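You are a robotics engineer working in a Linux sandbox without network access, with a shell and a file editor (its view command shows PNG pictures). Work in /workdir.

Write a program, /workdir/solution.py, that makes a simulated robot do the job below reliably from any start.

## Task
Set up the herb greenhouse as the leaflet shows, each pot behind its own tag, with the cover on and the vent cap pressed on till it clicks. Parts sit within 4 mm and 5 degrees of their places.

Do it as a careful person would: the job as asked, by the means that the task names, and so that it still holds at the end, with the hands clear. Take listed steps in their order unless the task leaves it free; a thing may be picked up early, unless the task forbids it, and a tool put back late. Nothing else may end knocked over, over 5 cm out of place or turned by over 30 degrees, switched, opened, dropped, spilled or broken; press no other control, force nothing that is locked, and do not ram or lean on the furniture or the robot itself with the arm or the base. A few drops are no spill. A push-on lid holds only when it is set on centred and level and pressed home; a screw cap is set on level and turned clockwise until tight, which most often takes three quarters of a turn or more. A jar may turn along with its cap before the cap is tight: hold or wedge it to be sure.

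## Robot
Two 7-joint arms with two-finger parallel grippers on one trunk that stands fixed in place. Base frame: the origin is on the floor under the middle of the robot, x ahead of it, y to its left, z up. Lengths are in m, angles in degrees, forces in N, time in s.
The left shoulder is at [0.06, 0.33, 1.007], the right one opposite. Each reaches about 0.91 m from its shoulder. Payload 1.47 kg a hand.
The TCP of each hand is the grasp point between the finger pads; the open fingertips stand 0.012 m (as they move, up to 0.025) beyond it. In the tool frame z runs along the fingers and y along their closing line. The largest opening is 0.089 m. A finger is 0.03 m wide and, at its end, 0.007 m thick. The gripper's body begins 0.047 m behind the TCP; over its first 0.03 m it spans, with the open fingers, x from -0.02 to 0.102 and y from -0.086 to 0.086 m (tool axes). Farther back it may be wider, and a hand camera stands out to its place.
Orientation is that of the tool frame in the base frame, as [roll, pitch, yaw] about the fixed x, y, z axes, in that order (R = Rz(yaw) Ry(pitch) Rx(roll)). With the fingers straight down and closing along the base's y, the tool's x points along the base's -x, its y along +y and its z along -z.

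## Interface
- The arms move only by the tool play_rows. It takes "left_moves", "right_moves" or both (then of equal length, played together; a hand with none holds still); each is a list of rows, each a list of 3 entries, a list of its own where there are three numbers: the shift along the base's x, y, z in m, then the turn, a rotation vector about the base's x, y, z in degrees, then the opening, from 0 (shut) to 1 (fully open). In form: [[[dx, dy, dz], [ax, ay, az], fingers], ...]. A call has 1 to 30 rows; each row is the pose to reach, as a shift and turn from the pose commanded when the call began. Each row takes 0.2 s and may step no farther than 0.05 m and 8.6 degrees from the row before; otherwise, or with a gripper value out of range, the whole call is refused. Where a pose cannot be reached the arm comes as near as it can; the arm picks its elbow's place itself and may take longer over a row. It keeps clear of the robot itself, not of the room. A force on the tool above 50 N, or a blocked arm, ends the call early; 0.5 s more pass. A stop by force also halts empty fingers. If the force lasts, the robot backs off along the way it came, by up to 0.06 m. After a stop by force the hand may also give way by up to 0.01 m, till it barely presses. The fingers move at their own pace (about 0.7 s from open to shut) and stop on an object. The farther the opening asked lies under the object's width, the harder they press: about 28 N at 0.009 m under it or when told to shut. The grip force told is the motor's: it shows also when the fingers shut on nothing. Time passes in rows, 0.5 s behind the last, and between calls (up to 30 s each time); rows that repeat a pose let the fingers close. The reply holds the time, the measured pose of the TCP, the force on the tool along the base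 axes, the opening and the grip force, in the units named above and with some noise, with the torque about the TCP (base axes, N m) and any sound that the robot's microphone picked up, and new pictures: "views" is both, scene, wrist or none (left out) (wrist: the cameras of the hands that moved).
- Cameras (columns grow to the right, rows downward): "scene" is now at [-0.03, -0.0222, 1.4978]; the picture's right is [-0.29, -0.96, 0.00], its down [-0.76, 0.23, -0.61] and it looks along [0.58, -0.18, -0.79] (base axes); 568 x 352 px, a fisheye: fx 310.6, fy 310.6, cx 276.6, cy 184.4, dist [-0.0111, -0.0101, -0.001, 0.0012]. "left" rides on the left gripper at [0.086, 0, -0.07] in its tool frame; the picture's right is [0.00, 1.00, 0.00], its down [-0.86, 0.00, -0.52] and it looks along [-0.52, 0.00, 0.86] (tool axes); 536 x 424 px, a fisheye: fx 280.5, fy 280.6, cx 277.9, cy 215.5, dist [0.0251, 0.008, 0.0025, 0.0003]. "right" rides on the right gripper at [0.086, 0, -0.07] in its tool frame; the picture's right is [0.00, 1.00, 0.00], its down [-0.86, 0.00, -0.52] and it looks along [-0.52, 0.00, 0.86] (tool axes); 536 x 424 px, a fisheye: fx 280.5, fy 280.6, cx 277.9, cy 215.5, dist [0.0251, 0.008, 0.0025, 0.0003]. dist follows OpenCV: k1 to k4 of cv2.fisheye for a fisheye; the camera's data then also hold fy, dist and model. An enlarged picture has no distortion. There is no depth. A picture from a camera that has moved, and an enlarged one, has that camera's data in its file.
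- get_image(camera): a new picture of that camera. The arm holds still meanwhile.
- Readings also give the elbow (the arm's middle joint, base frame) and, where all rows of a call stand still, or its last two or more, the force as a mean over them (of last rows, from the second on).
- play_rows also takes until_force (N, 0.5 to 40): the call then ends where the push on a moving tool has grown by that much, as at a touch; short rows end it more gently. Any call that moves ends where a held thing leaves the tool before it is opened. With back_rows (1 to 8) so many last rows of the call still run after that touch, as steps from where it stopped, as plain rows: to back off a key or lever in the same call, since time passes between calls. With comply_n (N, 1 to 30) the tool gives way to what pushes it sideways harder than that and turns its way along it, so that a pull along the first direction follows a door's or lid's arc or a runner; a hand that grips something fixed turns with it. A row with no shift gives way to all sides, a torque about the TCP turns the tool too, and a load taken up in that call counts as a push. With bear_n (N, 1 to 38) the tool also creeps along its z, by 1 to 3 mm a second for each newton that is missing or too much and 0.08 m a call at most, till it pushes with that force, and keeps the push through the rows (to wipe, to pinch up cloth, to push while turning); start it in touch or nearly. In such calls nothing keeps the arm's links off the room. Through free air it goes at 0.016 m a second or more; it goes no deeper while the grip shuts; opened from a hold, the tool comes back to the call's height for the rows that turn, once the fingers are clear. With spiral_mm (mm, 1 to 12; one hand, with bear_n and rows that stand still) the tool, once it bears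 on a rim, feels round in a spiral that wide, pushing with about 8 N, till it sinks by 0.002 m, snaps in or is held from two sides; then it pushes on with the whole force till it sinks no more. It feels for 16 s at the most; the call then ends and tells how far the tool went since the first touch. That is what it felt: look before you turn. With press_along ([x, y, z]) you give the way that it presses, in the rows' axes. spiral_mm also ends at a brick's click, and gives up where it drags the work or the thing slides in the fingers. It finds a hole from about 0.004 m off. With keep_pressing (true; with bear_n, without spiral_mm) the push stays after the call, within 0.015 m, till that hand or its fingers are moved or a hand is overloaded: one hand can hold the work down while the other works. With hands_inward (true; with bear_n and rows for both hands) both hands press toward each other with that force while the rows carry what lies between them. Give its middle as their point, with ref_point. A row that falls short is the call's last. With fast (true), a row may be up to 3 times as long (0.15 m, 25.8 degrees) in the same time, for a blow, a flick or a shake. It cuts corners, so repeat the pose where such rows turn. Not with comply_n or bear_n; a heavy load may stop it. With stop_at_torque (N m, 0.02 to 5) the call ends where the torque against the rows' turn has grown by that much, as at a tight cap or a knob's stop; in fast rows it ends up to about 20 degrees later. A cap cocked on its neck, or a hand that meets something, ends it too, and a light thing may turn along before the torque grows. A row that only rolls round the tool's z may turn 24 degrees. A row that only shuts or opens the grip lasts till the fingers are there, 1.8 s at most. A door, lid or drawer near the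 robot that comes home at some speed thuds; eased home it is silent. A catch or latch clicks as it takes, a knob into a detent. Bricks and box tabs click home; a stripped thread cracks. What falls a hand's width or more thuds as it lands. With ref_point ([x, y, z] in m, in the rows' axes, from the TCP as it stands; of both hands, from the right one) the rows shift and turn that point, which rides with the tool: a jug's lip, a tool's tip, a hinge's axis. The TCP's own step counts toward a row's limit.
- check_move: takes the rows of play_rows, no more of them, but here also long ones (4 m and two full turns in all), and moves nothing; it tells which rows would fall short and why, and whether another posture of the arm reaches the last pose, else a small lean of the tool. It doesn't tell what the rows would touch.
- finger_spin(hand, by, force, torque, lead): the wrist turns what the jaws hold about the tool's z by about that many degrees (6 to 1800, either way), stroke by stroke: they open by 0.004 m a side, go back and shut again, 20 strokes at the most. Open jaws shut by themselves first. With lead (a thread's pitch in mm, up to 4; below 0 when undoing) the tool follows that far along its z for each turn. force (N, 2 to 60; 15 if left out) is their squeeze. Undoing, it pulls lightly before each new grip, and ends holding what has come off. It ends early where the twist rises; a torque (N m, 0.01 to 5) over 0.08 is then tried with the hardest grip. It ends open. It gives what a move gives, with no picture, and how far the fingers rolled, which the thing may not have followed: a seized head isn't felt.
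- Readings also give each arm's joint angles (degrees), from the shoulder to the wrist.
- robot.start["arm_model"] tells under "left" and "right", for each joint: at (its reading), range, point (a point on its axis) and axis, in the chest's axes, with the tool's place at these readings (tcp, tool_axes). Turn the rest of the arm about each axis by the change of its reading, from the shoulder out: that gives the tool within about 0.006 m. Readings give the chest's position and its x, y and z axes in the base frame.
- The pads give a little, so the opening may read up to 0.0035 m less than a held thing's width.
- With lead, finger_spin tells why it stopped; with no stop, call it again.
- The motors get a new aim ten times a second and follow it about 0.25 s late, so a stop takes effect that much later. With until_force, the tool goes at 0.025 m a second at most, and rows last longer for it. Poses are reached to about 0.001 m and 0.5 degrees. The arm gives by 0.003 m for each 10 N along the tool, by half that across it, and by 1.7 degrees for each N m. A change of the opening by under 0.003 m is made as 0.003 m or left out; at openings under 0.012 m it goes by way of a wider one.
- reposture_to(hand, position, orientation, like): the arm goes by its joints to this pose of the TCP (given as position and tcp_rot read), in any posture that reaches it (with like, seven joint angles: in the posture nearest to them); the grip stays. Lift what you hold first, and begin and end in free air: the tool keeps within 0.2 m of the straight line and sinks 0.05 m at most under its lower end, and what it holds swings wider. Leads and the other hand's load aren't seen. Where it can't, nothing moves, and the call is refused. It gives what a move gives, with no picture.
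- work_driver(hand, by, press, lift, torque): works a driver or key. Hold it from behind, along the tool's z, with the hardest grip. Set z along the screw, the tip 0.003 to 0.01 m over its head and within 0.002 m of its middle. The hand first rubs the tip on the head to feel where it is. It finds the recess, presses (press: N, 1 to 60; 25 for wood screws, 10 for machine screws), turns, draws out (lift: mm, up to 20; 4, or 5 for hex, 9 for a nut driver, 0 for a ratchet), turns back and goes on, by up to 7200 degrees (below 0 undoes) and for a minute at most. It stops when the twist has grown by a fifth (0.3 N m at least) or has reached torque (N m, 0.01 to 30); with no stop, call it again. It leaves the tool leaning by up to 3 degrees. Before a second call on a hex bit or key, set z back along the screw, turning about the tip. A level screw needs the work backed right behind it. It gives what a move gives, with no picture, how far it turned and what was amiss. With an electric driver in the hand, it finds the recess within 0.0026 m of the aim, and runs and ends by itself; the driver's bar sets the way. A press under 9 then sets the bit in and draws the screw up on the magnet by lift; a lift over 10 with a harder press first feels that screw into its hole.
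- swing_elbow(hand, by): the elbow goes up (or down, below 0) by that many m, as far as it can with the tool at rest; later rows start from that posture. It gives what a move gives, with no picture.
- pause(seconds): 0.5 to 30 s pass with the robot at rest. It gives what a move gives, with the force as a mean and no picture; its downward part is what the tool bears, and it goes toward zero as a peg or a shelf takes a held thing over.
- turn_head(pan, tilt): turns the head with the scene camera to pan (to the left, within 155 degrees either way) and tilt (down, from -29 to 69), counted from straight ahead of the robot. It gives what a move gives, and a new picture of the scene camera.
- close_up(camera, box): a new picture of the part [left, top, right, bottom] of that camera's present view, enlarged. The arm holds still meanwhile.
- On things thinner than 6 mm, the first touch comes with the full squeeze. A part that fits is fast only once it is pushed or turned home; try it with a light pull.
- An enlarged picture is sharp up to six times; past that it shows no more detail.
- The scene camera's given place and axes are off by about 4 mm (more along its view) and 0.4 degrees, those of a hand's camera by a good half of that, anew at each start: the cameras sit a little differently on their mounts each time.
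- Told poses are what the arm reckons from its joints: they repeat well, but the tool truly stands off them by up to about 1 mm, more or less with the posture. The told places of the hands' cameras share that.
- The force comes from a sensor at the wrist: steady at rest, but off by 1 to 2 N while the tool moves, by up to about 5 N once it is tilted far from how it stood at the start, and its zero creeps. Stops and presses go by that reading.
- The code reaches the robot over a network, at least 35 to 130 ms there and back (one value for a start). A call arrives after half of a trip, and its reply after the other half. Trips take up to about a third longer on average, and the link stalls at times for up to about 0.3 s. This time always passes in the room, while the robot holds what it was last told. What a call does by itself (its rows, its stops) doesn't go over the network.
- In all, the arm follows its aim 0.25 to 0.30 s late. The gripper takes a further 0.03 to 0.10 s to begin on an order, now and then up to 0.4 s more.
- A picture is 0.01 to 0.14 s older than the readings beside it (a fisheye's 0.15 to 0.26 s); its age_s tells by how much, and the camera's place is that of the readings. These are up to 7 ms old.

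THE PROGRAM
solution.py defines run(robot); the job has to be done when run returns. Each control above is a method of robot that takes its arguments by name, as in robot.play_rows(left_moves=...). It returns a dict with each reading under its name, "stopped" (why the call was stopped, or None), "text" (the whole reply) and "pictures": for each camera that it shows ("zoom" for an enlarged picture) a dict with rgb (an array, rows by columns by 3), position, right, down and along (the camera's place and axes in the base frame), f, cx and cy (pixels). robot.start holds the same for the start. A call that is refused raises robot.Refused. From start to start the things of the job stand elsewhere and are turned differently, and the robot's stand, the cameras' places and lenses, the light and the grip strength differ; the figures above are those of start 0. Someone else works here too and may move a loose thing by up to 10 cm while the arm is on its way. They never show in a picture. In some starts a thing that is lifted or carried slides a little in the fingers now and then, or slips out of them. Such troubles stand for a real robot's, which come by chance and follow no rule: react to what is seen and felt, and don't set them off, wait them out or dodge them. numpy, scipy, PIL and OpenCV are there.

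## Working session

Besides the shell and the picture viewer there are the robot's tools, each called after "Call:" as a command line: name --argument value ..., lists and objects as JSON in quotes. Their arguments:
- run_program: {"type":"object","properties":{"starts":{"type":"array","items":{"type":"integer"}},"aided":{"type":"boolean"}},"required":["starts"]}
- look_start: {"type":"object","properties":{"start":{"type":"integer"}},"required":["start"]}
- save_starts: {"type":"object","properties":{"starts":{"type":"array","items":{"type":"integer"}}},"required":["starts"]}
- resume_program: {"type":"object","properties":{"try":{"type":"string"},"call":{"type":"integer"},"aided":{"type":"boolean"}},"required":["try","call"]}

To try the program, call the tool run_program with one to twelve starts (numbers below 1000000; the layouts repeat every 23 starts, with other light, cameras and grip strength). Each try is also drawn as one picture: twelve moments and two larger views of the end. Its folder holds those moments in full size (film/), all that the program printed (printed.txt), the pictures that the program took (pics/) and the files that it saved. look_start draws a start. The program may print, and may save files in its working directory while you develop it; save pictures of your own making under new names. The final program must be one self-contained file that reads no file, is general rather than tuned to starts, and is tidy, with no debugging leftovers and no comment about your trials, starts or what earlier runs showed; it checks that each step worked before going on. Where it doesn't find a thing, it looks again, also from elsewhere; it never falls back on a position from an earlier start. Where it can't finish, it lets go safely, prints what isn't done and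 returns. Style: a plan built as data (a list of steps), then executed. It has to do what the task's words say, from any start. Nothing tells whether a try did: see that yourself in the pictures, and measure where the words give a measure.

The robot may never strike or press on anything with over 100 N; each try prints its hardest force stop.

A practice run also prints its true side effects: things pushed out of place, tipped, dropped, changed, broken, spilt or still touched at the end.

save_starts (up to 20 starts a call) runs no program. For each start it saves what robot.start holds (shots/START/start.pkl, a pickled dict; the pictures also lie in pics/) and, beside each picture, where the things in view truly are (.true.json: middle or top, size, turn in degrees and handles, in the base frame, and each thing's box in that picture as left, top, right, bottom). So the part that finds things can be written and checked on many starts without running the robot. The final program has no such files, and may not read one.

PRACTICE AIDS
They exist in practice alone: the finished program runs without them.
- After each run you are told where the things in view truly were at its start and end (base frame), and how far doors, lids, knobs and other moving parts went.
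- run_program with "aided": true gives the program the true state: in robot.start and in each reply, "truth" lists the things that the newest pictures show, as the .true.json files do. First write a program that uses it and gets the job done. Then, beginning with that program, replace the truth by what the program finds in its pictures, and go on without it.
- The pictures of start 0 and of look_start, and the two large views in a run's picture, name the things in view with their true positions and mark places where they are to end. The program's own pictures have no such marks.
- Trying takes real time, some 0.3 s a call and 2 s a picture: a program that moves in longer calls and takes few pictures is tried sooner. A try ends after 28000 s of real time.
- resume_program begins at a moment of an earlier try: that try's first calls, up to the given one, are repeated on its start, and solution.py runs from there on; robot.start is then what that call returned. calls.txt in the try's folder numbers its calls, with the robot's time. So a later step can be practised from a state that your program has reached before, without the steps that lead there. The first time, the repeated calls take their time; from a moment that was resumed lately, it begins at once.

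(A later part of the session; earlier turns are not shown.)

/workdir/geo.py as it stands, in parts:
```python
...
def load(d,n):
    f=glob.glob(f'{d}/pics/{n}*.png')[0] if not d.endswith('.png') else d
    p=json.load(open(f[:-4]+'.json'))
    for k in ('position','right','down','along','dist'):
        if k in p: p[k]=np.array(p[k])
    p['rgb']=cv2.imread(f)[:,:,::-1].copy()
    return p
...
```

```bash
cd /workdir && sed -n 346,700p src/h_job.py; cat src/i_plan.py
```

```text
                cost += 4 * np.mean(roomy.under(end) > end[:, 2] + 0.003) + 2 * (self.near.gap(end) < -0.004)
                cost += 3 * (way[0] < -0.2 and end[:, 0].mean() < self.front - 0.01)
                moves.append(Move(AWKWARD + cost, "shove", arm, hold, angles, shifted(part.pose, SHOVE * way)))
        return cheapest(moves)

    def best(self):
        move = self.to_seat(self.part.pose)
        if move.cost > EASY:
            detour = self.to_better_place()
            move = cheapest([move, detour._replace(cost=detour.cost + 0.3)])
        if move.cost > AWKWARD and self.part.upset and self.part.shape.stable:
            move = cheapest([move, self.shove()])
        if move.cost > HOPELESS:
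            raise Trouble(f"no hand can get at the {self.part.name}")
        return move


# ---------------------------------------------------------------- handling the parts

PRESS_LIMIT = 44
MOVES_PER_TRY = 5
SLIDE = 0.008


class Job(Workbench):
    def __init__(self, robot):
        super().__init__(robot)
        self.failures = []
        self.clicked = False

    def approach(self, part, move):
        """Brings the open hand over a part, looks at it once more and tells the tool's pose for the grip."""
        arm, hold, rest = move.arm, move.hold, part.rest
        chooser = Chooser(self, part)
        self.use(arm)
        arm.opening = hold.opening
        self.travel(arm, shifted(chooser.tool(part.pose, hold, move.lean), 0.05 * UP), descend=False)
        view = self.masked(arm.look(around(part.pose, rest.close, 0.012)), part)
        spread = part.spread(0.002, 0 if rest.steady else 2, 2)
        pose = part.flipped(part.pose) if part.shape.vents and tilt_of(part.pose) > 90 else part.pose
        found = max((fit(part.views + [view], pose, rest.close, spread, reaches, hold.point)
                     for reaches in (FINE[1:], COARSE + FINE[2:])), key=merit)
        check = fit([view], found.pose, rest.close, part.spread(0.0003, 0, 0), (0.001,))
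        if merit(check, 0.3) < POOR_FIT:
            raise Trouble(f"the {part.name} is no longer where it was")
        part.pose = found.pose @ inv(pose) @ part.pose
        return chooser.tool(part.pose, hold, move.lean)

    def shove(self, part, move):
        arm, push = move.arm, (move.target - part.pose)[:3, 3]
        start = shifted(self.approach(part, move), shove_inset(move.hold) * unit(push))
        path = place(start, hand_points(move.hold.opening)) + np.linspace(0 * push, push, 4)[:, None]
        lift = max(0, 0.001 - Relief(self.obstacles(part), self.table).gap(path).min())
        self.failures.append(start)
        part.upset = True
        if arm.move(shifted(start, 0.05 * UP), shifted(start, lift * UP), step=0.005, until_force=3):
            arm.rise(-0.002)
        arm.move(shifted(arm.aim, push), step=0.004)
        arm.rise(0.05)
        part.pose = move.target

    def take(self, part, move):
        arm, hold = move.arm, move.hold
        goal = self.approach(part, move)
        self.failures.append(goal)
        flat = place(part.pose, hold.point)[2] < place(part.pose, part.skin)[:, 2].min() + 0.004
        if arm.move(shifted(goal, 0.04 * UP), shifted(goal, -0.004 * flat * UP), step=0.005, until_force=3):
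            if arm.pose[2, 3] > goal[2, 3] + 0.004:
                raise Trouble(f"the fingers met something over the {part.name}")
            arm.rise(0.0005 if flat else 0.001)
        arm.grip(0)
        if abs(arm.width - hold.width + 0.001) > 0.004:
            raise Trouble(f"the fingers did not close on the {part.name}")
        self.failures.pop()
        arm.load, arm.hold, arm.held, part.upset = part, hold, inv(arm.pose) @ part.pose, True
        arm.held[1, 3] -= place(arm.held, hold.point)[1]
        arm.rise(0.03)

    def sight_load(self, arm, view):
        """Finds how the load sits in the fingers now."""
        part, pivot = arm.load, arm.hold.point
        slides = [np.zeros(6)] + [s * step for step in np.diag([0.004] * 3 + [6] * 3) for s in (1, -1)]
        finds = []
        for slide in slides:
            found = fit([view], nudged(part.pose, slide, pivot), part.shape.held, part.spread(0.002, 2, 3), FINE, pivot)
            finds.append(Find(merit(found, 0.25) - 0.04 * slide.any(), found.pose, None))
            if finds[-1].score > SURE_FIT:
                break
        best = best_of(finds)
        if best.score < GOOD_FIT:
            raise Trouble(f"the {part.name} does not sit in the fingers as it should")
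        part.pose = self.right_way_up([view], part, best.pose)
        arm.held = inv(arm.pose) @ part.pose
        if tilt_of(part.pose) > 90:
            raise Trouble(f"the {part.name} is upside down")

    def sight_trough(self, view):
        """Makes sure that the trough has not been moved meanwhile."""
        trough = self.trough
        found = fit([view], trough.pose, trough.shape.seated, (0.002, 0.002, 0, 0, 0, 1), COARSE)
        if found.support < SURE_FIT or apart(found.pose, trough.pose) > 0.003:
            find = best_of(self.search(view, trough, trough.pose[:3, 3], 0.12))
            if find.score > max(GOOD_FIT, merit(found) + 0.05) and apart(find.pose, trough.pose) > 0.003:
                self.note(trough, find.pose)
            elif found.seen > 0.15 and found.support < POOR_FIT:
                raise Trouble("the trough is no longer where it was")

    def sight_seat(self, view, part):
        seat = part.seat_pose()
        found = fit([view.past(part.solids())], seat, part.setting.mark, (0.002, 0.002, 0, 0, 0, 0), FINE)
        if found.seen > 0.5 and found.support > 0.7:
            self.note(part.base, shifted(part.base.pose, (found.pose - seat)[:3, 3]))

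    def over_seat(self, arm):
        """Takes a close look at the load and its seat, and tells how high the one is over the other."""
        part = arm.load
        view = arm.look(np.vstack([place(pose, part.skin) for pose in (part.pose, part.seat_pose())]))
        self.sight_load(arm, view)
        self.sight_seat(view, part)
        arm.aim = arm.pose
        return (part.pose - part.seat_pose())[2, 3]

    def deliver(self, part, move):
        arm, setting, spin = move.arm, part.setting, inv(part.seat_pose()) @ move.target

        def tool(height, shift=np.zeros(3)):
            return shifted(part.seat_pose() @ spin @ inv(arm.held), shift + height * UP)

        nearer, higher = setting.standoff
        self.travel(arm, tool(higher, -nearer * turn(lean_of(tool(0))[0] * UP)[:, 0]))
        view = arm.look()
        self.sight_load(arm, view)
        self.sight_trough(view if part.shape.clear else view.past(part.solids()))
        self.sight_seat(view, part)
        if apart(arm.aim, tool(0)) > 0.003:
            self.travel(arm, tool(higher), descend=False)
        relief, entered, drift = Relief(self.obstacles(part), self.table), False, np.zeros(3)
        for offset in setting.offsets:
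            shift = part.seat_pose()[:3, :2] @ offset
            for height in () if entered else setting.heights:
                arm.move(tool(height, shift), step=0.015, settle=3)
                self.over_seat(arm)
            room = relief.gap(place(tool(0), hand_points(move.hold.release, move.hold.width)))
            lowest = np.clip(0.001 - room, setting.sink, setting.drop)
            over = min(setting.heights[-1] - 0.002, (part.pose - part.seat_pose())[2, 3])
            arm.move(tool(over, shift - drift), tool(lowest, shift - drift), step=0.0025, until_force=3)
            height, enough = (part.pose - part.seat_pose())[2, 3], max(0, lowest) + setting.slack
            drift = (drift + (arm.pose - tool(0, shift))[:3, 3] / 2) * (1, 1, 0)
            if enough < height < enough + SLIDE and not part.shape.clear:
                with suppress(Trouble):
                    height = self.over_seat(arm)
            if height < enough:
                return self.let_go(arm, move.hold.release)
            entered = height < setting.entry
            arm.rise(0.002 if entered else max(0.004, setting.heights[0] - height))
        raise Trouble(f"the {part.name} does not go down on its seat")

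    def set_down(self, arm, target):
        goal = target @ inv(arm.held)
        self.travel(arm, shifted(goal, 0.025 * UP))
        arm.move(shifted(goal, -0.014 * UP), step=0.003, until_force=2.5)
        self.let_go(arm, arm.hold.opening)

    def let_go(self, arm, opening):
        arm.load = None
        arm.grip(opening)
        arm.rise(0.05)

    def in_place(self, part, pose):
        seat = part.seat_pose()
        point = part.holds[0].point
        miss = place(pose, point) - place(seat, point)
        twist = min(abs(nearest(yaw_of(pose) - yaw_of(seat) - spin, 0, 360)) for spin in part.shape.spins)
        return (norm(miss[:2]) < 0.004 and abs(miss[2]) < 0.0035 and tilt_of(pose) < 4.5
                and (twist < 4.5 or part.shape.spins is ROUND))

    def seen_seated(self, part, view):
        seat = part.seat_pose()
        tilt = 1 if len(part.shape.seated) > 1 else 0
        found = fit([view], seat, part.shape.seated, part.spread(0.002, tilt, 2), FINE, part.holds[0].point)
        return found.pose if merit(found, 0.3) > GOOD_FIT and self.in_place(part, found.pose) else None

    # The steps of the plan, and their checks.

    def find_all(self, *parts):
        self.survey(*(part for part in parts if part.pose is None))

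    def check_found(self, *parts):
        for part in parts:
            if part.pose is None:
                raise Trouble(f"the {part.name} is nowhere to be seen")

    def find_each(self, *parts):
        for part in parts:
            if part.rest is None:
                self.find(part)

    def read_leaflet(self, trough):
        behind = box((0.22, 0.3), (-0.3, 0.3), (0, 0.27)) + trough.pose[:3, 3]
        view = View(close_up(self.robot, "scene", self.look_round(), behind))
        corners = paper_corners(view)
        herbs = herbs_on_leaflet(view, corners)
        self.fixtures["leaflet"] = leaning_sheet(view, corners, self.table)
        for herb, y in zip(herbs, BAYS):
            for kind in ("pot", "tag"):
                self.parts[f"{herb} {kind}"].seat[1, 3] = y

    def put(self, part):
        """Brings a part to its seat; by way of a free place where no grip suits both ends."""
        part.placed = False
        if not part.upset:
            self.use(Chooser(self, part).to_seat(part.pose).arm)
        if part.upset or part.base is self.trough:
            self.find(self.trough)
        for _ in range(MOVES_PER_TRY):
            self.find(part)
            if self.in_place(part, part.pose):
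                return
            move = Chooser(self, part, self.failures).best()
            if move.purpose == "shove":
                self.shove(part, move)
                continue
            self.take(part, move)
            if move.purpose == "seat":
                return self.deliver(part, move)
            self.set_down(move.arm, move.target)
        raise Trouble(f"the {part.name} can't be laid so that it can be put in")

    def check_seated(self, part):
        seat = part.seat_pose()
        frame = around(seat, part.shape.seated, 0.008)
        view = self.worker.look(frame)
        pose = self.seen_seated(part, view)
        if pose is None:
            arm = self.hover(part, frame.mean(0), 0.17 + 0.3 * part.radius, [view])
            pose = self.seen_seated(part, arm.look(frame))
        if pose is None:
            part.placed = False
            raise Trouble(f"the {part.name} does not sit in its place")
        spot = place(pose, part.holds[0].point) - place(seat, part.holds[0].point)
        part.pose, part.placed, part.upset = shifted(seat, spot * (1, 1, 0)), True, False

    def press(self, cap):
        """Presses on the cap's middle with shut fingers, straight down, till it clicks."""
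        arm, point = self.worker, place(cap.pose, CAP_HEIGHT * UP)
        poses = [pinch(point, 0, 0.0005, heading(point - arm.shoulder), tilt) for tilt in (18, 24, 30)]
        top = next((pose for pose in poses if arm.strain(pose) < 0.6), poses[-1])
        arm.grip(0)
        self.travel(arm, shifted(top, 0.01 * UP))
        if not arm.move(shifted(top, -0.006 * UP), step=0.003, until_force=3):
            raise Trouble("the fingers did not meet the cap")
        rest, way = arm.force, np.zeros(6)
        while not self.clicked and arm.force[2] - rest[2] < PRESS_LIMIT and way[2] > -0.06:
            step = np.array([*(0.0004 * (arm.force - rest)[:2]), -0.003, 0, 0, 0])
            reply = arm.send([step / 2, step, step])
            self.clicked, way = bool(reply.get("heard")), way + step
            if reply["stopped"]:
                break
        if not reply["stopped"]:
            arm.send([-way * k / 6 for k in (1, 2, 3, 4, 5, 6, 6)])
        arm.aim = arm.pose
        arm.rise(0.05)
        arm.grip(FULL_OPENING)

    def check_clicked(self, cap):
        self.check_seated(cap)
        if not self.clicked:
            raise Trouble("the cap has not clicked")

    def look_over(self, *parts):
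        """Puts back those parts that have not stayed in their places; a cover that lies on them is laid aside."""
        cover = self.parts["cover"]
        if cover.upset:
            self.find(cover)
            if Relief(self.trough.solids(), self.table).under(place(cover.pose, cover.skin)).max() > self.table + 0.01:
                move = Chooser(self, cover, self.failures).to_better_place()
                if move.cost > HOPELESS:
                    raise Trouble("no hand can get at the cover")
                self.take(cover, move)
                self.set_down(move.arm, move.target)
        for part in parts:
            try:
                self.check_seated(part)
            except Trouble:
                part.upset = True
                self.put(part)
                self.check_seated(part)

    def check_placed(self, *parts):
        for part in parts:
            if not part.placed:
                raise Trouble(f"the {part.name} does not sit in its place")

    def unload(self, arm):
        """Sets the load down on a free place or, failing that, on whatever lies under it."""
        part, chooser = arm.load, Chooser(self, arm.load)
        picks = Picks(np.zeros((1, 4)), arm.pose[None], np.zeros(1))
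        pitches = {0, 180 if part.shape.vents else 0, *part.shape.stable}
        move = cheapest(chooser.carry("aside", arm, part.pose, arm.hold, picks, target)
                        for target in chooser.free_poses(pitches))
        with suppress(Trouble):
            if move.cost < HOPELESS:
                self.set_down(arm, move.target)
        if arm.load:
            height = place(part.pose, part.skin)[:, 2].min() - self.table
            with suppress(Trouble):
                arm.move(shifted(arm.aim, -(height + 0.005) * UP), step=0.005, until_force=2.5)
            self.let_go(arm, arm.hold.opening)

    def recover(self):
        """Empties the hand and lifts it clear. What has left it in the air is taken to have fallen straight."""
        arm = self.worker
        if arm and arm.load:
            self.unload(arm)
        elif arm and arm.width > arm.opening + 0.002:
            arm.grip(arm.width + 0.008)
        for part in self.parts.values():
            if part.upset and part.pose is not None:
                gap = Relief(self.obstacles(part), self.table + BOARD).gap(place(part.pose, part.skin))
                part.pose = shifted(part.pose, -max(0, gap) * UP)
        if arm:
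            with suppress(Trouble):
                arm.rise(0.08 if arm.stuck else 0.02)

    def park(self):
        self.use(None)


# ---------------------------------------------------------------- the plan

# After a failed try, the plan goes on from so many steps back.
Step = namedtuple("Step", "title action check parts back", defaults=[0])
POTS, TAGS = ([f"{herb} {kind}" for herb in HERBS] for kind in ("pot", "tag"))
ALL = ["trough", *POTS, "cap", *TAGS, "cover", "deck"]
PLAN = [
    Step("find the parts", Job.find_all, Job.check_found, ALL),
    Step("read the leaflet", Job.read_leaflet, Job.check_found, ["trough"]),
    Step("look closely at each part", Job.find_each, Job.check_found, ALL),
    Step("lay the deck in the trough", Job.put, Job.check_seated, ["deck"]),
    *(Step(f"hang the {pot} in its hole", Job.put, Job.check_seated, [pot]) for pot in POTS),
    *(Step(f"stick the {tag} in its slot", Job.put, Job.check_seated, [tag]) for tag in TAGS),
    Step("look over the pots and tags", Job.look_over, Job.check_placed, POTS + TAGS),
    Step("put the cover on", Job.put, Job.check_seated, ["cover"], back=1),
    Step("set the cap on the vent", Job.put, Job.check_seated, ["cap"]),
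    Step("press the cap till it clicks", Job.press, Job.check_clicked, ["cap"], back=1),
]
TRIES = 9


def attempt(job, title, parts, *actions):
    """Runs the actions on the parts and tells whether all went well."""
    try:
        for action in actions:
            action(job, *(job.parts[name] for name in parts))
    except (Trouble, job.robot.Refused) as trouble:
        print(f"{title}: {trouble}")
        return False
    return True


def run(robot):
    job, index, failures = Job(robot), 0, [0] * len(PLAN)
    while index < len(PLAN) and max(failures) < TRIES:
        step = PLAN[index]
        if attempt(job, step.title, step.parts, step.action, step.check):
            index += 1
        else:
            attempt(job, "freeing the hand", [], Job.recover)
            failures[index] += 1
            index -= step.back
    attempt(job, "parking", [], Job.park)
    undone = [step.title for step in PLAN[index:]]
    print("Not done: " + "; ".join(undone) if undone else "The greenhouse is set up.")
```

```bash
cd /workdir && for f in zdbg.py zhooks.py zinj.py zcfg.py mv.py dev.py ed.py mk.sh mkd.sh; do echo "#### $f"; cat $f; done; ls runs | tail -20; df -h . | tail -1
```

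```text
#### zdbg.py


# ======== development wrapper
import pickle, time as _time, traceback
np.set_printoptions(precision=1, suppress=True, linewidth=200)
LOG = open('log.txt', 'w')
STORE = {'views': {}, 'marks': []}
S = dict(call=0, tcall=0, time=0.0, truth={}, job=None, depth=0)
TN = {'trough': 'herb trough', 'deck': 'pot deck', 'cover': 'clear cover', 'cap': 'vent cap'}
def log(*a):
    print(f"[{S['call']:3d} {S['time']:5.1f}]" + ' ' * S['depth'], *a, file=LOG, flush=True)
def ps(p): return 'None' if p is None else f'{p[:3,3]*1000} y{yaw_of(p):.1f} t{tilt_of(p):.1f}'
def vs(part, pose, key):
    t = STORE['views'][key][2].get(TN.get(part.name, part.name))
    if t is None or pose is None: return ''
    mid = place(pose, part.centre)
    return f"| err {(mid - t['centre'])*1000} yaw {nearest(yaw_of(pose) - t['yaw'] - 90, 0, 180) if part.shape.spins is not ROUND else 0:.1f} true tilt {t['tilt']}"
class Spy:
    def __init__(s, robot): s.r = robot; s.start = robot.start; s.Refused = robot.Refused
    def __getattr__(s, name):
        def call(**k):
            S['call'] += 1
            try: r = getattr(s.r, name)(**k)
            except s.Refused as e:
                log('REFUSED', name, e); raise
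            S['time'] = r.get('time', S['time'])
            for t in r.get('truth', []) or []: S['truth'][t['name']] = (t, S['call']); S['tcall'] = S['call']
            if name in ('play_rows', 'reposture_to'):
                side = k.get('hand') or ('left' if 'left_moves' in k else 'right')
                log('.', side[0], name[:4], len(k.get(side + '_moves', [])), np.array(r[side + '_position']) * 1000, 'w', r[side + '_width'], 'g', r[side + '_grasp_force'], 'F', np.array(r[side + '_wrist_force']),
                    np.array(r[side + '_joint angles']).round().astype(int), (r['stopped'] or '')[:70], 'HEARD ' + str(r['heard']) if r.get('heard') else '')
            elif r.get('heard'): log('HEARD', r['heard'])
            return r
        return call
_vinit = View.__init__
def bare(v): return {a: b for a, b in v.__dict__.items() if a not in ('rgb', 'fields')}
def vinit(self, picture, *a, **k):
    _vinit(self, picture, *a, **k)
    self.key = S['call']
    if S['call']: STORE['views'][self.key] = (cv2.imencode('.png', self.rgb.astype(np.uint8))[1], bare(self), {n: t for n, (t, w) in S['truth'].items() if w == S['tcall']})
View.__init__ = vinit
FITS = []
class Stub:
    def __init__(s, v): s.key, s.blockers, s.pose, s.from_afar = v.key, v.blockers, v.pose, v.from_afar
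_fit = fit
def fit(views, pose, outlines, *a, **k):
    f = _fit(views, pose, outlines, *a, **k); FITS.append(([Stub(v) for v in views], pose, outlines, f)); return f
def mark(label, view, pose, outlines):
    STORE['views'][view.key][1]['pose'] = view.pose
    if pose is not None: STORE['marks'].append((label, view.key, pose, [tuple(o) for o in outlines], view.blockers))
def wrap(cls, name, after=None, before=None):
    f = getattr(cls, name)
    def g(self, *a, **k):
        n0 = len(FITS); out = None
        if before: log(before(self, *a, **k))
        S['depth'] += 1
        try:
            out = f(self, *a, **k); return out
        except Trouble as e:
            log('TROUBLE in', name, e); raise
        finally:
            S['depth'] -= 1
            if after:
                try: after(self, out, FITS[n0:], *a, **k)
                except Exception: log('dbg', traceback.format_exc()[-300:])
    setattr(cls, name, g)
def a_search(self, out, fits, view, part, *a, **k):
    if not out: return log('search', part.name, 'nothing')
    o = out[0]
    log('search', part.name, f'{o.score:.2f}', 'rest', part.shape.rests.index(o.rest) if False else [r is o.rest for r in part.shape.rests].index(True), ps(o.pose), vs(part, o.pose, view.key))
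    if o.score > 0.4 or not view.from_afar: mark('search ' + part.name, view, o.pose, o.rest.outlines)
def fitlog(label, part, fits, n=2):
    for views, p0, outl, f in sorted(fits, key=lambda x: -x[3].support)[:n]:
        log(label, part.name, f'sup {f.support:.2f} seen {f.seen:.2f} moved', between(p0, f.pose) * ([1000] * 3 + [1] * 3), '' if label == 'seat' else vs(part, f.pose, views[-1].key))
        mark(f'{label} {part.name}', views[-1], f.pose, outl)
wrap(Workbench, 'search', a_search)
_run = run
def run(robot):
    t0 = _time.process_time()
    try: _run(Spy(robot))
    except Exception: print(traceback.format_exc()[-900:])
    finally:
        import resource; log('end; cpu', _time.process_time() - t0, 'MB', resource.getrusage(0).ru_maxrss // 1024)
        pickle.dump(STORE, open('store.pkl', 'wb'))
        print('calls', S['call'], 'time', S['time'])
#### zhooks.py
def mv_(m): return f'{m.purpose} {m.cost:.2f} {m.arm.side[0]} {m.lean} -> {ps(m.target)}' if m.arm else 'none'
wrap(Arm, 'calibrate', lambda s, o, fits, v: log('calibrate', f'{fits[0][3].support:.2f}', between(CAMERA_MOUNT, s.mount) * ([1000] * 3 + [1] * 3)))
wrap(Job, 'put', None, lambda s, p: f'=== PUT {p.name}')
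def a_closer(s, o, f, part, guess, wide):
    find, views = o
    log('closer', part.name, f'{find.score:.2f}', 'rest', [r is find.rest for r in part.shape.rests].index(True), ps(find.pose), vs(part, find.pose, views[-1].key))
    for v in views: mark('closer ' + part.name, v, find.pose, find.rest.outlines)
wrap(Workbench, 'look_closer', a_closer)
wrap(Workbench, 'right_way_up', lambda s, o, f, v, p, q: p.shape.vents and log('way up', ps(o), vs(p, o, v[-1].key)))
wrap(Job, 'look_over', None, lambda s, *p: '=== LOOK OVER')
wrap(Job, 'approach', lambda s, o, f, p, m: f and (fitlog('take', p, f[:2], 1) or log(f'   check sup {f[2][3].support:.2f} seen {f[2][3].seen:.2f}')), lambda s, p, m: f'TAKE {p.name} {mv_(m)}')
wrap(Job, 'sight_load', lambda s, o, f, arm, v: fitlog(f'load({len(f)})', arm.load, f, 1))
wrap(Job, 'sight_trough', lambda s, o, f, v: fitlog('trough', s.trough, f[:1], 1))
wrap(Job, 'sight_seat', lambda s, o, f, v, p: p.setting.mark and fitlog('seat', p.base, [(a, b, c, d) for a, b, c, d in f], 1))
wrap(Job, 'let_go', None, lambda s, arm, o: f'let go {arm.load.name} over seat {(arm.load.pose - arm.load.seat_pose())[:3,3]*1000}')
wrap(Job, 'check_seated', lambda s, o, f, p: fitlog('seated', p, f, 2))
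wrap(Job, 'press', None, lambda s, p: '=== PRESS')
wrap(Job, 'recover', None, lambda s: '=== RECOVER')
wrap(Job, 'set_down', None, lambda s, arm, t: f'SET DOWN {ps(t)}')
PLAN[:] = [s._replace(action=getattr(Job, s.action.__name__), check=getattr(Job, s.check.__name__)) for s in PLAN]
#### zinj.py
# ---- practice only: open the fingers on the way, to rehearse picking fallen parts up again
import os
INJ = dict(left=dict(INJECT), rng=None)
_travel = Workbench.travel
def travel(self, arm, goal, **kw):
    if INJ['rng'] is None: INJ['rng'] = np.random.default_rng(SEED + int(abs(self.trough.pose[1, 3]) * 1e6) if self.trough.pose is not None else SEED)
    key = arm.load and next((k for k in INJ['left'] if k in arm.load.name and INJ['left'][k] > 0 and (k, arm.load.name) not in INJ), None)
    if not key: return _travel(self, arm, goal, **kw)
    INJ[(key, arm.load.name)] = True
    rng, play = INJ['rng'], arm.play
    def fake(poses, **k):
        n = int(rng.uniform(*WHEN) * len(poses)); poses = [arm.aim] + list(poses); rows = poses[1:n + 1]; last = poses[n]
        tw = np.append(np.zeros(3), rng.normal(size=3) * (1, 1, 0.5)); tw *= 7 / norm(tw)
        rows += [nudged(last, tw * j) for j in range(1, rng.integers(1, 5))]
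        more = poses[min(n + 1, len(poses) - 1)][:3, 3] - last[:3, 3]; end = rows[-1] if rows else last
        f = lambda p, o: [between(arm.aim, p)[:3].tolist(), between(arm.aim, p)[3:].tolist(), o]
        R = [f(p, 0.0) for p in rows][:26] + [f(shifted(end, more * (1, 1, 0) * j + 0.004 * j * UP), min(1, arm.hold.opening / FULL_OPENING)) for j in (1, 2, 2, 2)]
        log('INJECT DROP', arm.load.name, n, len(poses))
        arm.read(self.robot.play_rows(**{arm.side + '_moves': R})); arm.aim = arm.pose
        part, arm.load = arm.load, None; arm.opening = arm.hold.opening
        raise Trouble(f'(injected) {part.name} dropped')
    arm.play = fake
    try: _travel(self, arm, goal, **kw)
    finally: del arm.play
Workbench.travel = travel
#### zcfg.py
INJECT = {'deck': 1, 'pot': 1, 'tag': 1, 'cover': 1, 'cap': 1}; SEED = 1; WHEN = (0.0, 0.9)
#### mv.py
"""mv.py RUN cols size [filters]: overlays of logged fits"""
from dev import *
def store(run):
    D=pickle.load(open(glob.glob(f'/workdir/runs/{run}*/store.pkl')[0],'rb')); V={}
    for k,(png,d,tr) in D['views'].items():
        v=View.__new__(View); v.__dict__.update(d); v.rgb=cv2.imdecode(png,1).astype(np.float32); v.fields={}; v.truth=tr; V[k]=v
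    return V,D['marks']
if __name__=='__main__':
    V,M=store(sys.argv[1]); ims=[];lab=[]
    for label,k,pose,outl,bl in M:
        name=f'#{k}: {label}'
        if len(sys.argv)>4 and not any(all(b in name for b in a.split('+')) for a in sys.argv[4:]): continue
        v=copy(V[k]); v.blockers=bl
        ims.append(draw(v,[(pose,[Outline(*o) for o in outl])],2 if v.rgb.shape[1]<600 else 1,crop=120)); lab.append(name)
    sheet(ims,int(sys.argv[2]),int(sys.argv[3]),labels=lab)
#### dev.py
import glob,pickle,json,sys
for f in sorted(glob.glob('/workdir/src/*.py')): exec(compile(open(f).read(),f,'exec'))
np.set_printoptions(precision=4,suppress=True,linewidth=170)
def toolpose(r,side): return pose_of(r[side+'_position'],Rotation.from_euler('xyz',r[side+'_tcp_rot'],degrees=True).as_matrix())
def loadpic(f):
    p=json.load(open(f[:-4]+'.json')); p['rgb']=cv2.imread(f)[:,:,::-1].copy(); return p
def draw(view,items,scale=2,crop=None,gamma=1):
    im=(255*(view.rgb[:,:,::-1]/255)**gamma).astype(np.uint8)
    im=cv2.resize(im,None,fx=scale,fy=scale,interpolation=cv2.INTER_CUBIC); allp=[]
    for pose,outlines in items:
        for o in outlines:
            P,N,_=trace(view,pose,o,2.5)
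            for p in view.project(place(pose,P)):
                q=(p+0.5)*scale-0.5; allp.append(q); cv2.circle(im,tuple(int(round(c*16)) for c in q),10,(255,0,255),-1,cv2.LINE_AA,4)
    if crop and allp:
        a=np.maximum(np.min(allp,0)-crop,0).astype(int); b=(np.max(allp,0)+crop).astype(int); im=im[a[1]:b[1],a[0]:b[0]]
    return im
def sheet(ims,cols,size=None,out='/workdir/tmp/m.png',labels=None):
    if size: ims=[cv2.resize(i,None,fx=size/max(i.shape[:2]),fy=size/max(i.shape[:2]),interpolation=cv2.INTER_AREA if size<max(i.shape[:2]) else cv2.INTER_CUBIC) for i in ims]
    H=max(i.shape[0] for i in ims);W=max(i.shape[1] for i in ims)
    ims=[cv2.copyMakeBorder(i,0,H-i.shape[0],0,W-i.shape[1],0) for i in ims]
    if labels:
        for i,l in zip(ims,labels): cv2.putText(i,str(l),(3,14),0,0.5,(255,255,0),1)
    while len(ims)%cols: ims.append(np.zeros_like(ims[0]))
    cv2.imwrite(out,np.vstack([np.hstack(ims[r:r+cols]) for r in range(0,len(ims),cols)]))
def observe(views,pose,outlines,reach=2):
    """edge rays: list of (view idx, outline idx, model points, normals, measured pixels)"""
    out=[]
    for j,v in enumerate(views):
        for i,o in enumerate(outlines):
            P,N,_=trace(v,pose,o,2.5)
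            if len(P)==0: continue
            px=v.project(place(pose,P)); off,fall=find_edges(v.field(o.field),px,N,reach); k=fall>0.05
            if k.any(): out.append((j,i,P[k],N[k],(px+N*off[:,None])[k]))
    return out
def ps(p): return f'{p[:3,3]*1000} yaw {yaw_of(p):.2f} tilt {tilt_of(p):.2f}'
#### ed.py
def sub(f,a,b):
    s=open(f).read(); assert s.count(a)==1,(f,s.count(a),a); open(f,'w').write(s.replace(a,b))
def cut(f,a,b,new):
    s=open(f).read(); i=s.index(a); j=s.index(b,i) if b else len(s); open(f,'w').write(s[:i]+new+s[j:])
H='src/h_job.py'; P='src/f_parts.py'; A='src/g_arm.py'; V='src/d_view.py'; G='src/b_geom.py'; F='src/e_fit.py'; L='src/i_plan.py'
#### mk.sh
#!/bin/bash
cat "$@" > /workdir/solution.py
#### mkd.sh
#!/bin/bash
cd /workdir; cat src/*.py zdbg.py zhooks.py "$@" > solution.py; python3 -c "import ast;ast.parse(open('solution.py').read())"
025_start6
025_start9
026_start6
027_start6
028_start6
029_start6
030_start11
030_start23
030_start24
030_start25
030_start26
030_start27
031_start11
031_start28
031_start29
031_start30
031_start31
031_start32
031_start33
031_start34
/dev/vda        252G  4.7G   77G   6% /
```

```bash
cd /workdir && awk '/=== PUT cover/{f=1} /=== PUT cap/{f=0} f' runs/031_start29/log.txt | cut -c1-190 | head -100
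```

```text
[173 294.0] === PUT cover
[174 299.0]  . l play 21 [ 449.9  527.4 1050. ] w 0.089 g 0.0 F [-0.1 -0.6  0.2] [ -5 -16 -21 121  -2  65 -25]  
[175 300.3]  . l repo 0 [ 449.6  527.7 1050.4] w 0.089 g 0.1 F [ 0.  -0.2  0. ] [-29 -15   0 121   6  65 -31]  
[176 304.9]  . r play 20 [691.4  -4.2 938.6] w 0.089 g 0.1 F [ 0.4  0.8 -0.5] [ 11  37  22  79 -18  47  10]  
[177 304.9]  search trough 0.99 rest 0 [696.7  -5.7 740. ] y-0.7 t0.0 | err [ 0.7 -0.7  0. ] yaw 0.3 true tilt 0
[178 308.5]  . r play 14 [ 684.1 -363.5  963.5] w 0.089 g 0.0 F [0.1 0.5 0.2] [-16  20  15  97  -7  48   5]  
[179 308.5]  search cover 0.82 rest 0 [ 673.4 -368.9  750. ] y-88.0 t0.0 | err [-0.6 -1.9  0.5] yaw 0.0 true tilt 0
[179 308.5]  TAKE cover seat 0.10 r [-43.  25.   0.   0.] -> [696.7  -5.7 793.7] y-0.7 t0.0
[180 311.3]   . r play 11 [ 671.5 -366.7  908.7] w 0.0499 g 0.0 F [0.3 1.1 0.5] [  0  20   0 108 -29  37  64]  
[181 311.3]  take cover sup 0.83 seen 1.00 moved [ 0.1  0.9 -0.7  0.   0.   0. ] | err [-0.5 -1.  -0.2] yaw 0.1 true tilt 0
[181 311.3]     check sup 1.00 seen 1.00
[182 315.4]  . r play 15 [ 671.4 -366.   858. ] w 0.0499 g 0.1 F [0.1 1.  0.9] [  2  24  -2 110 -32  31  69]  
[183 317.5]  . r play 2 [ 671.5 -365.9  858.2] w 0.0282 g 22.9 F [-0.1  1.   1. ] [  2  24  -2 110 -32  31  69]  
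[184 319.3]  . r play 5 [ 671.2 -366.2  887.8] w 0.0282 g 23.1 F [ 0.3  1.  -0.4] [  1  21  -1 109 -30  35  66]  
[185 323.6]  . r play 18 [694.6  -8.2 967.1] w 0.0282 g 21.9 F [ 0.4  0.4 -2. ] [  1  36  33  82 -15  44 -11]  
[186 323.6]  load(13) cover sup 0.85 seen 0.89 moved [ 0.5  4.4  0.1  0.2 -0.3  0.2] | err [ 0.8 -1.1 -1.2] yaw -0.4 true tilt 0
[186 323.6]   search trough 0.63 rest 0 [700.   -5.7 740. ] y1.2 t0.0 | err [ 4.  -0.7  0. ] yaw 2.2 true tilt 0
[186 323.6]  trough trough sup 0.54 seen 0.78 moved [ 0.3 -0.   0.   0.   0.   0.1] | err [ 1.1 -0.7  0. ] yaw 0.4 true tilt 0
[187 326.1]  . r play 6 [698.   -8.  967.8] w 0.0282 g 22.9 F [ 0.2  0.4 -1.9] [  0  37  34  80 -15  45 -13]  
[188 328.1]  . r play 6 [698.2  -7.9 962.8] w 0.0282 g 22.5 F [ 0.3  0.5 -1.5] [  0  37  34  80 -15  44 -13]  
[189 328.1]  load(13) cover sup 0.80 seen 0.88 moved [-0.3 -1.4 -0.5 -0.7  0.1  0.2] | err [ 0.1 -1.6 -1. ] yaw 0.6 true tilt 0
[190 332.4]  . r play 16 [698.   -7.8 925.4] w 0.0282 g 22.9 F [ 0.1  0.3 -1.7] [  0  39  33  84 -16  39 -13]  
[191 335.5]  . r play 15 [698.7  -7.5 910. ] w 0.0282 g 23.1 F [ 0.2  0.2 -1. ] [  1  40  32  85 -16  37 -12] stopped in row 9 (right hand): the force on the tool changed by as muc 
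[192 337.4]  . r play 6 [698.1  -7.7 963.3] w 0.0282 g 22.8 F [ 0.5  0.6 -1.9] [  0  37  34  81 -14  43 -13]  
[193 339.4]  . r play 6 [698.2  -7.8 963. ] w 0.0282 g 22.7 F [ 0.4  0.7 -2.2] [  0  37  33  81 -14  43 -13]  
[194 339.4]  load(1) cover sup 0.86 seen 0.89 moved [-0.1  0.7  0.3  0.3  0.1 -0.2] | err [ 0.1 -0.9 -1.4] yaw -0.2 true tilt 1
[195 343.6]  . r play 16 [697.6  -8.4 926.2] w 0.0282 g 23.1 F [ 0.3  0.2 -1.8] [  0  39  32  84 -15  39 -14]  
[196 346.2]  . r play 15 [697.8  -8.3 909.9] w 0.0282 g 22.4 F [ 0.2  0.2 -0.1] [  1  40  32  85 -16  36 -13] stopped in row 9 (right hand): the force on the tool changed by as muc 
[197 348.2]  . r play 6 [697.6  -8.8 962.2] w 0.0282 g 23.2 F [ 0.5  0.5 -2.1] [  0  37  33  81 -14  44 -14]  
[198 350.1]  . r play 6 [699.7  -8.4 962.1] w 0.0282 g 23.1 F [ 0.5  0.3 -2.2] [  1  37  33  80 -14  44 -14]  
[199 350.1]  load(13) cover sup 0.82 seen 0.88 moved [ 0.4  0.5  0.4  0.3 -0.2 -0. ] | err [ 0.5 -0.8 -1. ] yaw 0.3 true tilt 0
[200 355.1]  . r play 16 [699.4  -7.4 925.5] w 0.0282 g 22.5 F [ 0.5  0.4 -1.5] [  2  39  31  83 -15  40 -13]  
[201 357.8]  . r play 15 [700.   -7.7 909.6] w 0.0282 g 23.0 F [ 0.4  0.4 -0.7] [  2  40  31  84 -16  38 -13] stopped in row 9 (right hand): the force on the tool changed by as muc 
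[202 359.7]  . r play 6 [699.7  -7.4 962.4] w 0.0282 g 23.4 F [ 0.6  0.7 -1.8] [  2  37  32  80 -14  44 -14]  
[203 361.7]  . r play 6 [696.5  -8.2 962.1] w 0.0282 g 22.7 F [ 0.6  0.7 -2. ] [  1  37  32  81 -14  44 -14]  
[204 361.7]  load(13) cover sup 0.81 seen 0.88 moved [ 2.3 -1.6 -0.7 -0.9 -1.5  4.4] | err [ 1.5 -2.1 -1.7] yaw -1.2 true tilt 0
[205 367.8]  . r play 30 [696.3  -7.  909.8] w 0.0282 g 22.8 F [ 0.9  0.6 -0.1] [  2  40  30  85 -14  37 -13] stopped in row 25 (right hand): the force on the tool changed by as mu 
[206 369.7]  . r play 6 [696.2  -7.9 963.4] w 0.0282 g 22.6 F [ 0.5  0.2 -1.8] [  1  36  32  81 -12  44 -14]  
[207 372.1]  . r play 6 [698.4  -7.4 963.2] w 0.0282 g 23.0 F [ 0.4  0.1 -1.6] [  1  37  32  80 -12  44 -14]  
[208 372.1]  load(13) cover sup 0.85 seen 0.88 moved [-0.4  0.5  4.4  0.2  0.4 -0.2] | err [-0.1 -0.8 -1.5] yaw -0.2 true tilt 1
[209 376.5]  . r play 16 [698.8  -6.2 926.8] w 0.0282 g 22.9 F [ 0.5  0.4 -1.8] [  2  39  31  83 -14  40 -14]  
[210 379.2]  . r play 15 [699.   -6.5 909.7] w 0.0282 g 22.6 F [0.5 0.7 0. ] [  2  40  30  84 -14  37 -14] stopped in row 10 (right hand): the force on the tool changed by as mu 
[211 381.1]  . r play 6 [698.6  -6.9 962.6] w 0.0282 g 22.7 F [ 0.3  0.6 -2. ] [  2  37  31  80 -12  44 -15]  
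[212 383.1]  . r play 6 [697.7  -9.2 962.7] w 0.0282 g 23.4 F [ 0.4  0.7 -1.9] [  2  36  31  81 -12  44 -14]  
[213 383.1]  load(13) cover sup 0.80 seen 0.88 moved [ 4.  -1.6 -0.8 -0.8 -0.2  0.3] | err [ 0.2 -2.  -1.6] yaw 0.2 true tilt 0
[214 387.4]  . r play 16 [698.8 -10.3 926.6] w 0.0282 g 23.0 F [ 0.5  0.6 -2. ] [  1  38  31  85 -12  38 -15]  
[215 390.0]  . r play 15 [698.5  -9.6 910.1] w 0.0282 g 22.7 F [ 0.5  0.3 -1.5] [  2  39  30  86 -13  36 -15] stopped in row 10 (right hand): the force on the tool changed by as mu 
[216 392.4]  . r play 6 [698.4 -10.1 964.1] w 0.0282 g 23.5 F [ 0.7  0.6 -1.9] [  1  36  32  82 -11  43 -15]  
[217 394.4]  . r play 6 [699.5  -6.8 963.6] w 0.0282 g 23.0 F [ 0.4  0.6 -2.1] [  2  37  31  81 -11  43 -15]  
[218 394.4]  load(1) cover sup 0.88 seen 0.88 moved [-0.1  0.6  0.7  0.2  0.2 -0.2] | err [ 0.2 -0.7 -0.9] yaw 0.0 true tilt 1
[219 398.6]  . r play 16 [699.3  -6.8 926.5] w 0.0282 g 23.2 F [ 0.4  0.8 -2. ] [  2  39  30  83 -12  39 -15]  
[220 401.0]  . r play 15 [699.7  -6.4 912.4] w 0.0282 g 23.1 F [ 0.3  0.3 -0.3] [  2  40  30  84 -13  37 -15] stopped in row 8 (right hand): the force on the tool changed by as muc 
[221 402.9]  . r play 6 [699.6  -7.3 962.4] w 0.0282 g 22.7 F [ 0.6  0.5 -2.1] [  2  37  31  80 -11  44 -16]  
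[222 404.8]  . r play 6 [696.5  -9.8 962.7] w 0.0282 g 22.3 F [ 0.4  0.3 -2.1] [  2  36  31  82 -11  43 -15]  
[223 404.8]  load(13) cover sup 0.83 seen 0.88 moved [-0.7  3.  -2.4 -0.3  0.2  0.6] | err [ 0.6 -2.1 -1.2] yaw 0.5 true tilt 1
[224 410.9]  . r play 30 [697.1  -9.9 911.9] w 0.0282 g 23.0 F [ 0.1  0.6 -0.4] [  2  38  29  86 -12  35 -14] stopped in row 25 (right hand): the force on the tool changed by as mu 
[225 413.2]  . r play 6 [696.4  -9.7 965.3] w 0.0282 g 22.8 F [ 0.5  0.6 -2.2] [  2  35  30  83 -11  42 -15]  
[226 415.2]  . r play 6 [699.6  -9.4 964.7] w 0.0282 g 22.6 F [ 0.5  0.5 -1.9] [  2  36  30  81 -10  42 -16]  
[227 415.2]  load(1) cover sup 0.92 seen 0.88 moved [-0.3  0.8  0.2  0.4  0.2 -0.2] | err [ 0.1 -1.4 -0.9] yaw 0.2 true tilt 1
[228 419.4]  . r play 16 [699.7 -10.  928.5] w 0.0282 g 21.9 F [ 0.6  0.8 -2.1] [  2  38  29  84 -12  38 -15]  
[229 422.0]  . r play 15 [699.8  -9.4 911.8] w 0.0282 g 22.4 F [ 0.2  0.4 -0.9] [  3  39  29  86 -12  36 -15] stopped in row 9 (right hand): the force on the tool changed by as muc 
[230 423.9]  . r play 6 [699.1  -9.8 964.9] w 0.0282 g 22.9 F [ 0.9  0.3 -1.9] [  2  36  30  82 -10  42 -16]  
[231 425.9]  . r play 6 [696.7  -6.1 965.3] w 0.0282 g 23.1 F [ 0.9  0.4 -2.1] [  3  35  29  82 -11  42 -15]  
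[232 425.9]  load(1) cover sup 0.87 seen 0.88 moved [ 0.1  0.2 -0.1  0.1 -0.1  0.1] | err [ 0.7 -1.1 -1.4] yaw 0.3 true tilt 0
[233 430.2]  . r play 16 [696.   -6.7 927.4] w 0.0282 g 23.3 F [ 0.7  0.7 -2.1] [  4  38  28  84 -12  38 -14]  
[234 432.8]  . r play 15 [697.2  -6.7 912.1] w 0.0282 g 23.2 F [ 0.5  0.8 -0.7] [  4  39  28  85 -12  36 -14] stopped in row 9 (right hand): the force on the tool changed by as muc 
[235 435.2]  . r play 6 [696.8  -7.2 965.1] w 0.0282 g 22.5 F [ 0.8  0.6 -1.9] [  4  35  29  81 -10  43 -14]  
[235 435.2]  TROUBLE in put the cover does not go down on its seat
[235 435.2] === RECOVER
[235 435.2]  SET DOWN [ 673.4 -368.9  750. ] y-88.0 t0.0
[236 439.8]   . r play 19 [ 670.6 -367.1  885.8] w 0.0282 g 23.1 F [ 0.3  1.  -0.6] [  6  21  -7 110 -28  32  66]  
[237 442.9]   . r play 17 [ 670.9 -367.2  859.9] w 0.0282 g 23.0 F [0.2 1.1 1. ] [  7  24  -8 111 -30  29  68] stopped in row 12 (right hand): the force on the tool changed by as mu 
[237 442.9]   let go cover over seat [ -26.4 -363.7  -44.9]
[238 444.3]    . r play 2 [ 670.9 -367.2  859.8] w 0.0499 g 0.1 F [0.3 1.3 0.5] [  7  24  -8 111 -30  29  68]  
[239 446.3]    . r play 6 [ 670.7 -367.7  910.4] w 0.0499 g 0.1 F [0.2 1.  0.6] [  6  19  -6 109 -27  36  64]  
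[240 448.1]  . r play 5 [ 671.1 -367.4  930.6] w 0.0499 g 0.1 F [0.3 1.4 0.6] [  6  18  -6 108 -26  38  62]  
[240 448.1] === LOOK OVER
[241 451.0]  . r play 11 [ 683.5 -367.   962.3] w 0.089 g 0.0 F [0.6 0.9 0.3] [-9 20  6 97 -3 48  2]  
[242 451.0]  search cover 0.97 rest 2 [ 672.2 -371.6  748.4] y92.3 t1.2 | err [-0.6 -1.6 -1.1] yaw -0.7 true tilt 0
[243 456.6]   . r play 8 [ 634.5 -435.3  949.6] w 0.089 g 0.1 F [0.6 1.4 0.1] [-17   7   6 124   7  20 -13]  
[245 459.8]   . r play 9 [ 684.7 -298.3  952.6] w 0.089 g 0.0 F [1.  0.9 0. ] [-3 20  8 98 -6 47 12]  
[246 459.8]   search cover 0.89 rest 1 [ 677.9 -371.2  742.1] y92.2 t3.7 | err [ 2.5 -0.  -7.5] yaw -0.8 true tilt 0
[246 459.8]   search cover 0.91 rest 1 [ 671.9 -366.9  746.9] y92.6 t2.1 | err [-0.6  0.5 -2.6] yaw -0.4 true tilt 0
[246 459.8]  closer cover 0.67 rest 1 [ 672.4 -371.6  747.9] y92.5 t1.5 | err [-0.4 -1.4 -1.6] yaw -0.5 true tilt 0
[248 468.6]   . r play 15 [693.6  64.3 884.1] w 0.089 g 0.0 F [ 0.7  0.5 -0.6] [ 22  48  16  69 -16  46   8]  
[249 468.6]  seated basil pot sup 0.92 seen 1.00 moved [ 0.3 -0.7 -0.6  0.7 -0.5  0.4] | err [ 0.6 -1.2 -0.9] yaw 0.0 true tilt 0
[249 468.6]  seated basil pot sup 0.47 seen 0.27 moved [-0.1 -0.8 -1.1 -0.1 -0.4  0.1] | err [ 0.3 -0.8 -1.4] yaw 0.0 true tilt 0
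[250 468.6]  seated chives pot sup 0.78 seen 0.70 moved [-2.3 -0.7 -0.6  0.4 -0.2  0.2] | err [ 0.9 -1.  -0.9] yaw 0.0 true tilt 0
[252 472.1]   . r play 9 [702.4 -85.  885.8] w 0.089 g 0.1 F [ 0.7  0.7 -0.3] [  8  38  16  84 -13  46   8]  
[253 472.1]   TROUBLE in check_seated the sage pot does not sit in its place
[253 472.1]  seated sage pot sup 0.95 seen 1.00 moved [-4.9 -1.2 -0.4 -0.  -0.7  1.2] | err [ 0.5 -1.2 -0.7] yaw 0.0 true tilt 0
[253 472.1]  seated sage pot sup 0.78 seen 0.39 moved [-5.1 -0.3  0.8  0.3 -0.   0.9] | err [ 0.8 -0.6  0.5] yaw 0.0 true tilt 0
[253 472.1]  === PUT sage pot
[254 474.9]   . r play 8 [695.5  -4.6 939.1] w 0.089 g 0.0 F [ 0.4  0.7 -0.5] [ 14  37  18  78 -15  47   9]  
[255 474.9]   search trough 0.99 rest 0 [697.   -5.7 740. ] y-0.7 t0.0 | err [ 1.  -0.7  0. ] yaw 0.3 true tilt 0
[256 477.7]   . r play 8 [712.3 -81.2 911.8] w 0.089 g 0.0 F [ 0.4  0.9 -0.2] [  9  38  16  78 -13  50   7]  
[257 477.7]   search sage pot 1.00 rest 0 [709.7 -84.3 750. ] y0.0 t0.0 | err [-0.3 -1.3 -4. ] yaw 0.0 true tilt 0
[258 481.2]    . r play 7 [661.  -25.  895.7] w 0.089 g 0.0 F [ 0.7  0.8 -0.7] [ 15  29  14 100 -18  28  20]  
[260 484.4]    . r play 9 [ 727.9 -149.8  898.7] w 0.089 g 0.1 F [ 0.5  0.8 -0.3] [  3  37  16  82 -11  47   0]  
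[261 484.4]    search sage pot 0.74 rest 8 [710.8 -82.3 748.2] y179.4 t3.5 | err [ 0.6 -1.6 -5.9] yaw 0.0 true tilt 0
```

```bash
cd /workdir && for s in 28 30; do echo "## $s"; grep -E "=== |TROUBLE|let go" runs/031_start$s/log.txt | cut -c1-120; done; python3 - <<'E'
import json,glob
d=json.load(open(glob.glob('/workdir/shots/0/pics/*scene.true.json')[0]))
for t in d['things']: print({k:v for k,v in t.items() if k!='box'})
E
```

```text
## 28
[ 30  55.7] === PUT deck
[ 48  95.2]  let go deck over seat [0.6 0.1 0. ]
[ 51  98.2] === PUT basil pot
[ 66 131.1]  let go basil pot over seat [-0.2  0.5  4.3]
[ 69 134.1] === PUT chives pot
[ 82 160.1]  let go chives pot over seat [0.3 0.6 4.8]
[ 85 163.1] === PUT sage pot
[ 98 190.1]  let go sage pot over seat [-0.7  0.3 10.3]
[101 193.1] === PUT basil tag
[115 217.9]  let go basil tag over seat [-0.2  0.2 -0.7]
[118 220.9] === PUT chives tag
[132 245.4]  let go chives tag over seat [ 0.2 -0.3 -1.3]
[135 248.4] === PUT sage tag
[149 274.2]  let go sage tag over seat [ 0.2  0.7 -0.5]
[152 277.2] === LOOK OVER
[159 280.2]   TROUBLE in check_seated the chives tag does not sit in its place
[159 280.2]  === PUT chives tag
[171 297.3] === PUT cover
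[198 361.9]  let go cover over seat [ 0.9 -0.2  0.4]
[201 365.4] === PUT cap
[216 399.8]  let go cap over seat [ 0.7  0.2 -0.1]
[219 403.2] === PRESS
## 30
[ 30  54.9] === PUT deck
[ 57 105.7]  let go deck over seat [1.9 0.1 0.7]
[ 60 108.7] === PUT basil pot
[ 75 142.8]  let go basil pot over seat [0.6 0.1 5.3]
[ 78 145.7] === PUT chives pot
[ 91 172.0]  let go chives pot over seat [ 0.2 -1.   4.7]
[ 94 175.0] === PUT sage pot
[107 201.5]  let go sage pot over seat [-0.2 -0.1  3.9]
[110 204.5] === PUT basil tag
[124 228.4]  let go basil tag over seat [ 0.1 -0.4 -1. ]
[127 231.3] === PUT chives tag
[141 255.2]  let go chives tag over seat [ 0.2 -0.4 -1. ]
[144 258.1] === PUT sage tag
[158 282.6]  let go sage tag over seat [-0.2 -0.3 -0.4]
[161 285.6] === LOOK OVER
[171 291.0] === PUT cover
[193 374.6]  let go cover over seat [ 0.5  0.5 -0.1]
[196 378.5] === PUT cap
[211 411.9]  let go cap over seat [ 0.1 -0.1 -0. ]
[214 415.2] === PRESS
{'name': 'herb trough', 'centre': [0.725, 0.005, 0.771], 'size': [0.28, 0.12, 0.062], 'yaw': -96.0, 'tilt': 0, 'foot_top_z': [0.74, 0.802]}
{'name': 'pot deck', 'centre': [0.669, -0.237, 0.777], 'size': [0.266, 0.106, 0.03], 'yaw': 2.0, 'tilt': 0, 'foot_top_z': [0.762, 0.792]}
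{'name': 'basil pot', 'centre': [0.675, 0.24, 0.789], 'size': [0.054, 0.054, 0.078], 'yaw': -90.0, 'tilt': 0, 'foot_top_z': [0.75, 0.827]}
{'name': 'basil tag', 'centre': [0.766, 0.34, 0.775], 'size': [0.036, 0.003, 0.05], 'yaw': -90.0, 'tilt': 1, 'foot_top_z': [0.75, 0.8]}
{'name': 'chives pot', 'centre': [0.765, 0.24, 0.789], 'size': [0.054, 0.054, 0.078], 'yaw': -40.0, 'tilt': 0, 'foot_top_z': [0.75, 0.827]}
{'name': 'chives tag', 'centre': [0.636, 0.34, 0.775], 'size': [0.036, 0.003, 0.05], 'yaw': -90.0, 'tilt': 1, 'foot_top_z': [0.75, 0.8]}
{'name': 'sage pot', 'centre': [0.565, 0.239, 0.789], 'size': [0.054, 0.054, 0.078], 'yaw': -156.0, 'tilt': 0, 'foot_top_z': [0.75, 0.827]}
{'name': 'sage tag', 'centre': [0.701, 0.34, 0.775], 'size': [0.036, 0.003, 0.05], 'yaw': -90.0, 'tilt': 1, 'foot_top_z': [0.75, 0.8]}
{'name': 'clear cover', 'centre': [0.675, -0.368, 0.798], 'size': [0.265, 0.105, 0.097], 'yaw': 2.0, 'tilt': 0, 'foot_top_z': [0.75, 0.847]}
{'name': 'vent cap', 'centre': [0.575, 0.34, 0.757], 'size': [0.037, 0.037, 0.014], 'yaw': -90.0, 'tilt': 0, 'foot_top_z': [0.75, 0.764]}
{'name': 'right herb greenhouse board', 'centre': [0.672, -0.302, 0.751], 'size': [0.25, 0.3, 0.022], 'yaw': -88.0, 'tilt': 0, 'foot_top_z': [0.74, 0.762]}
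```

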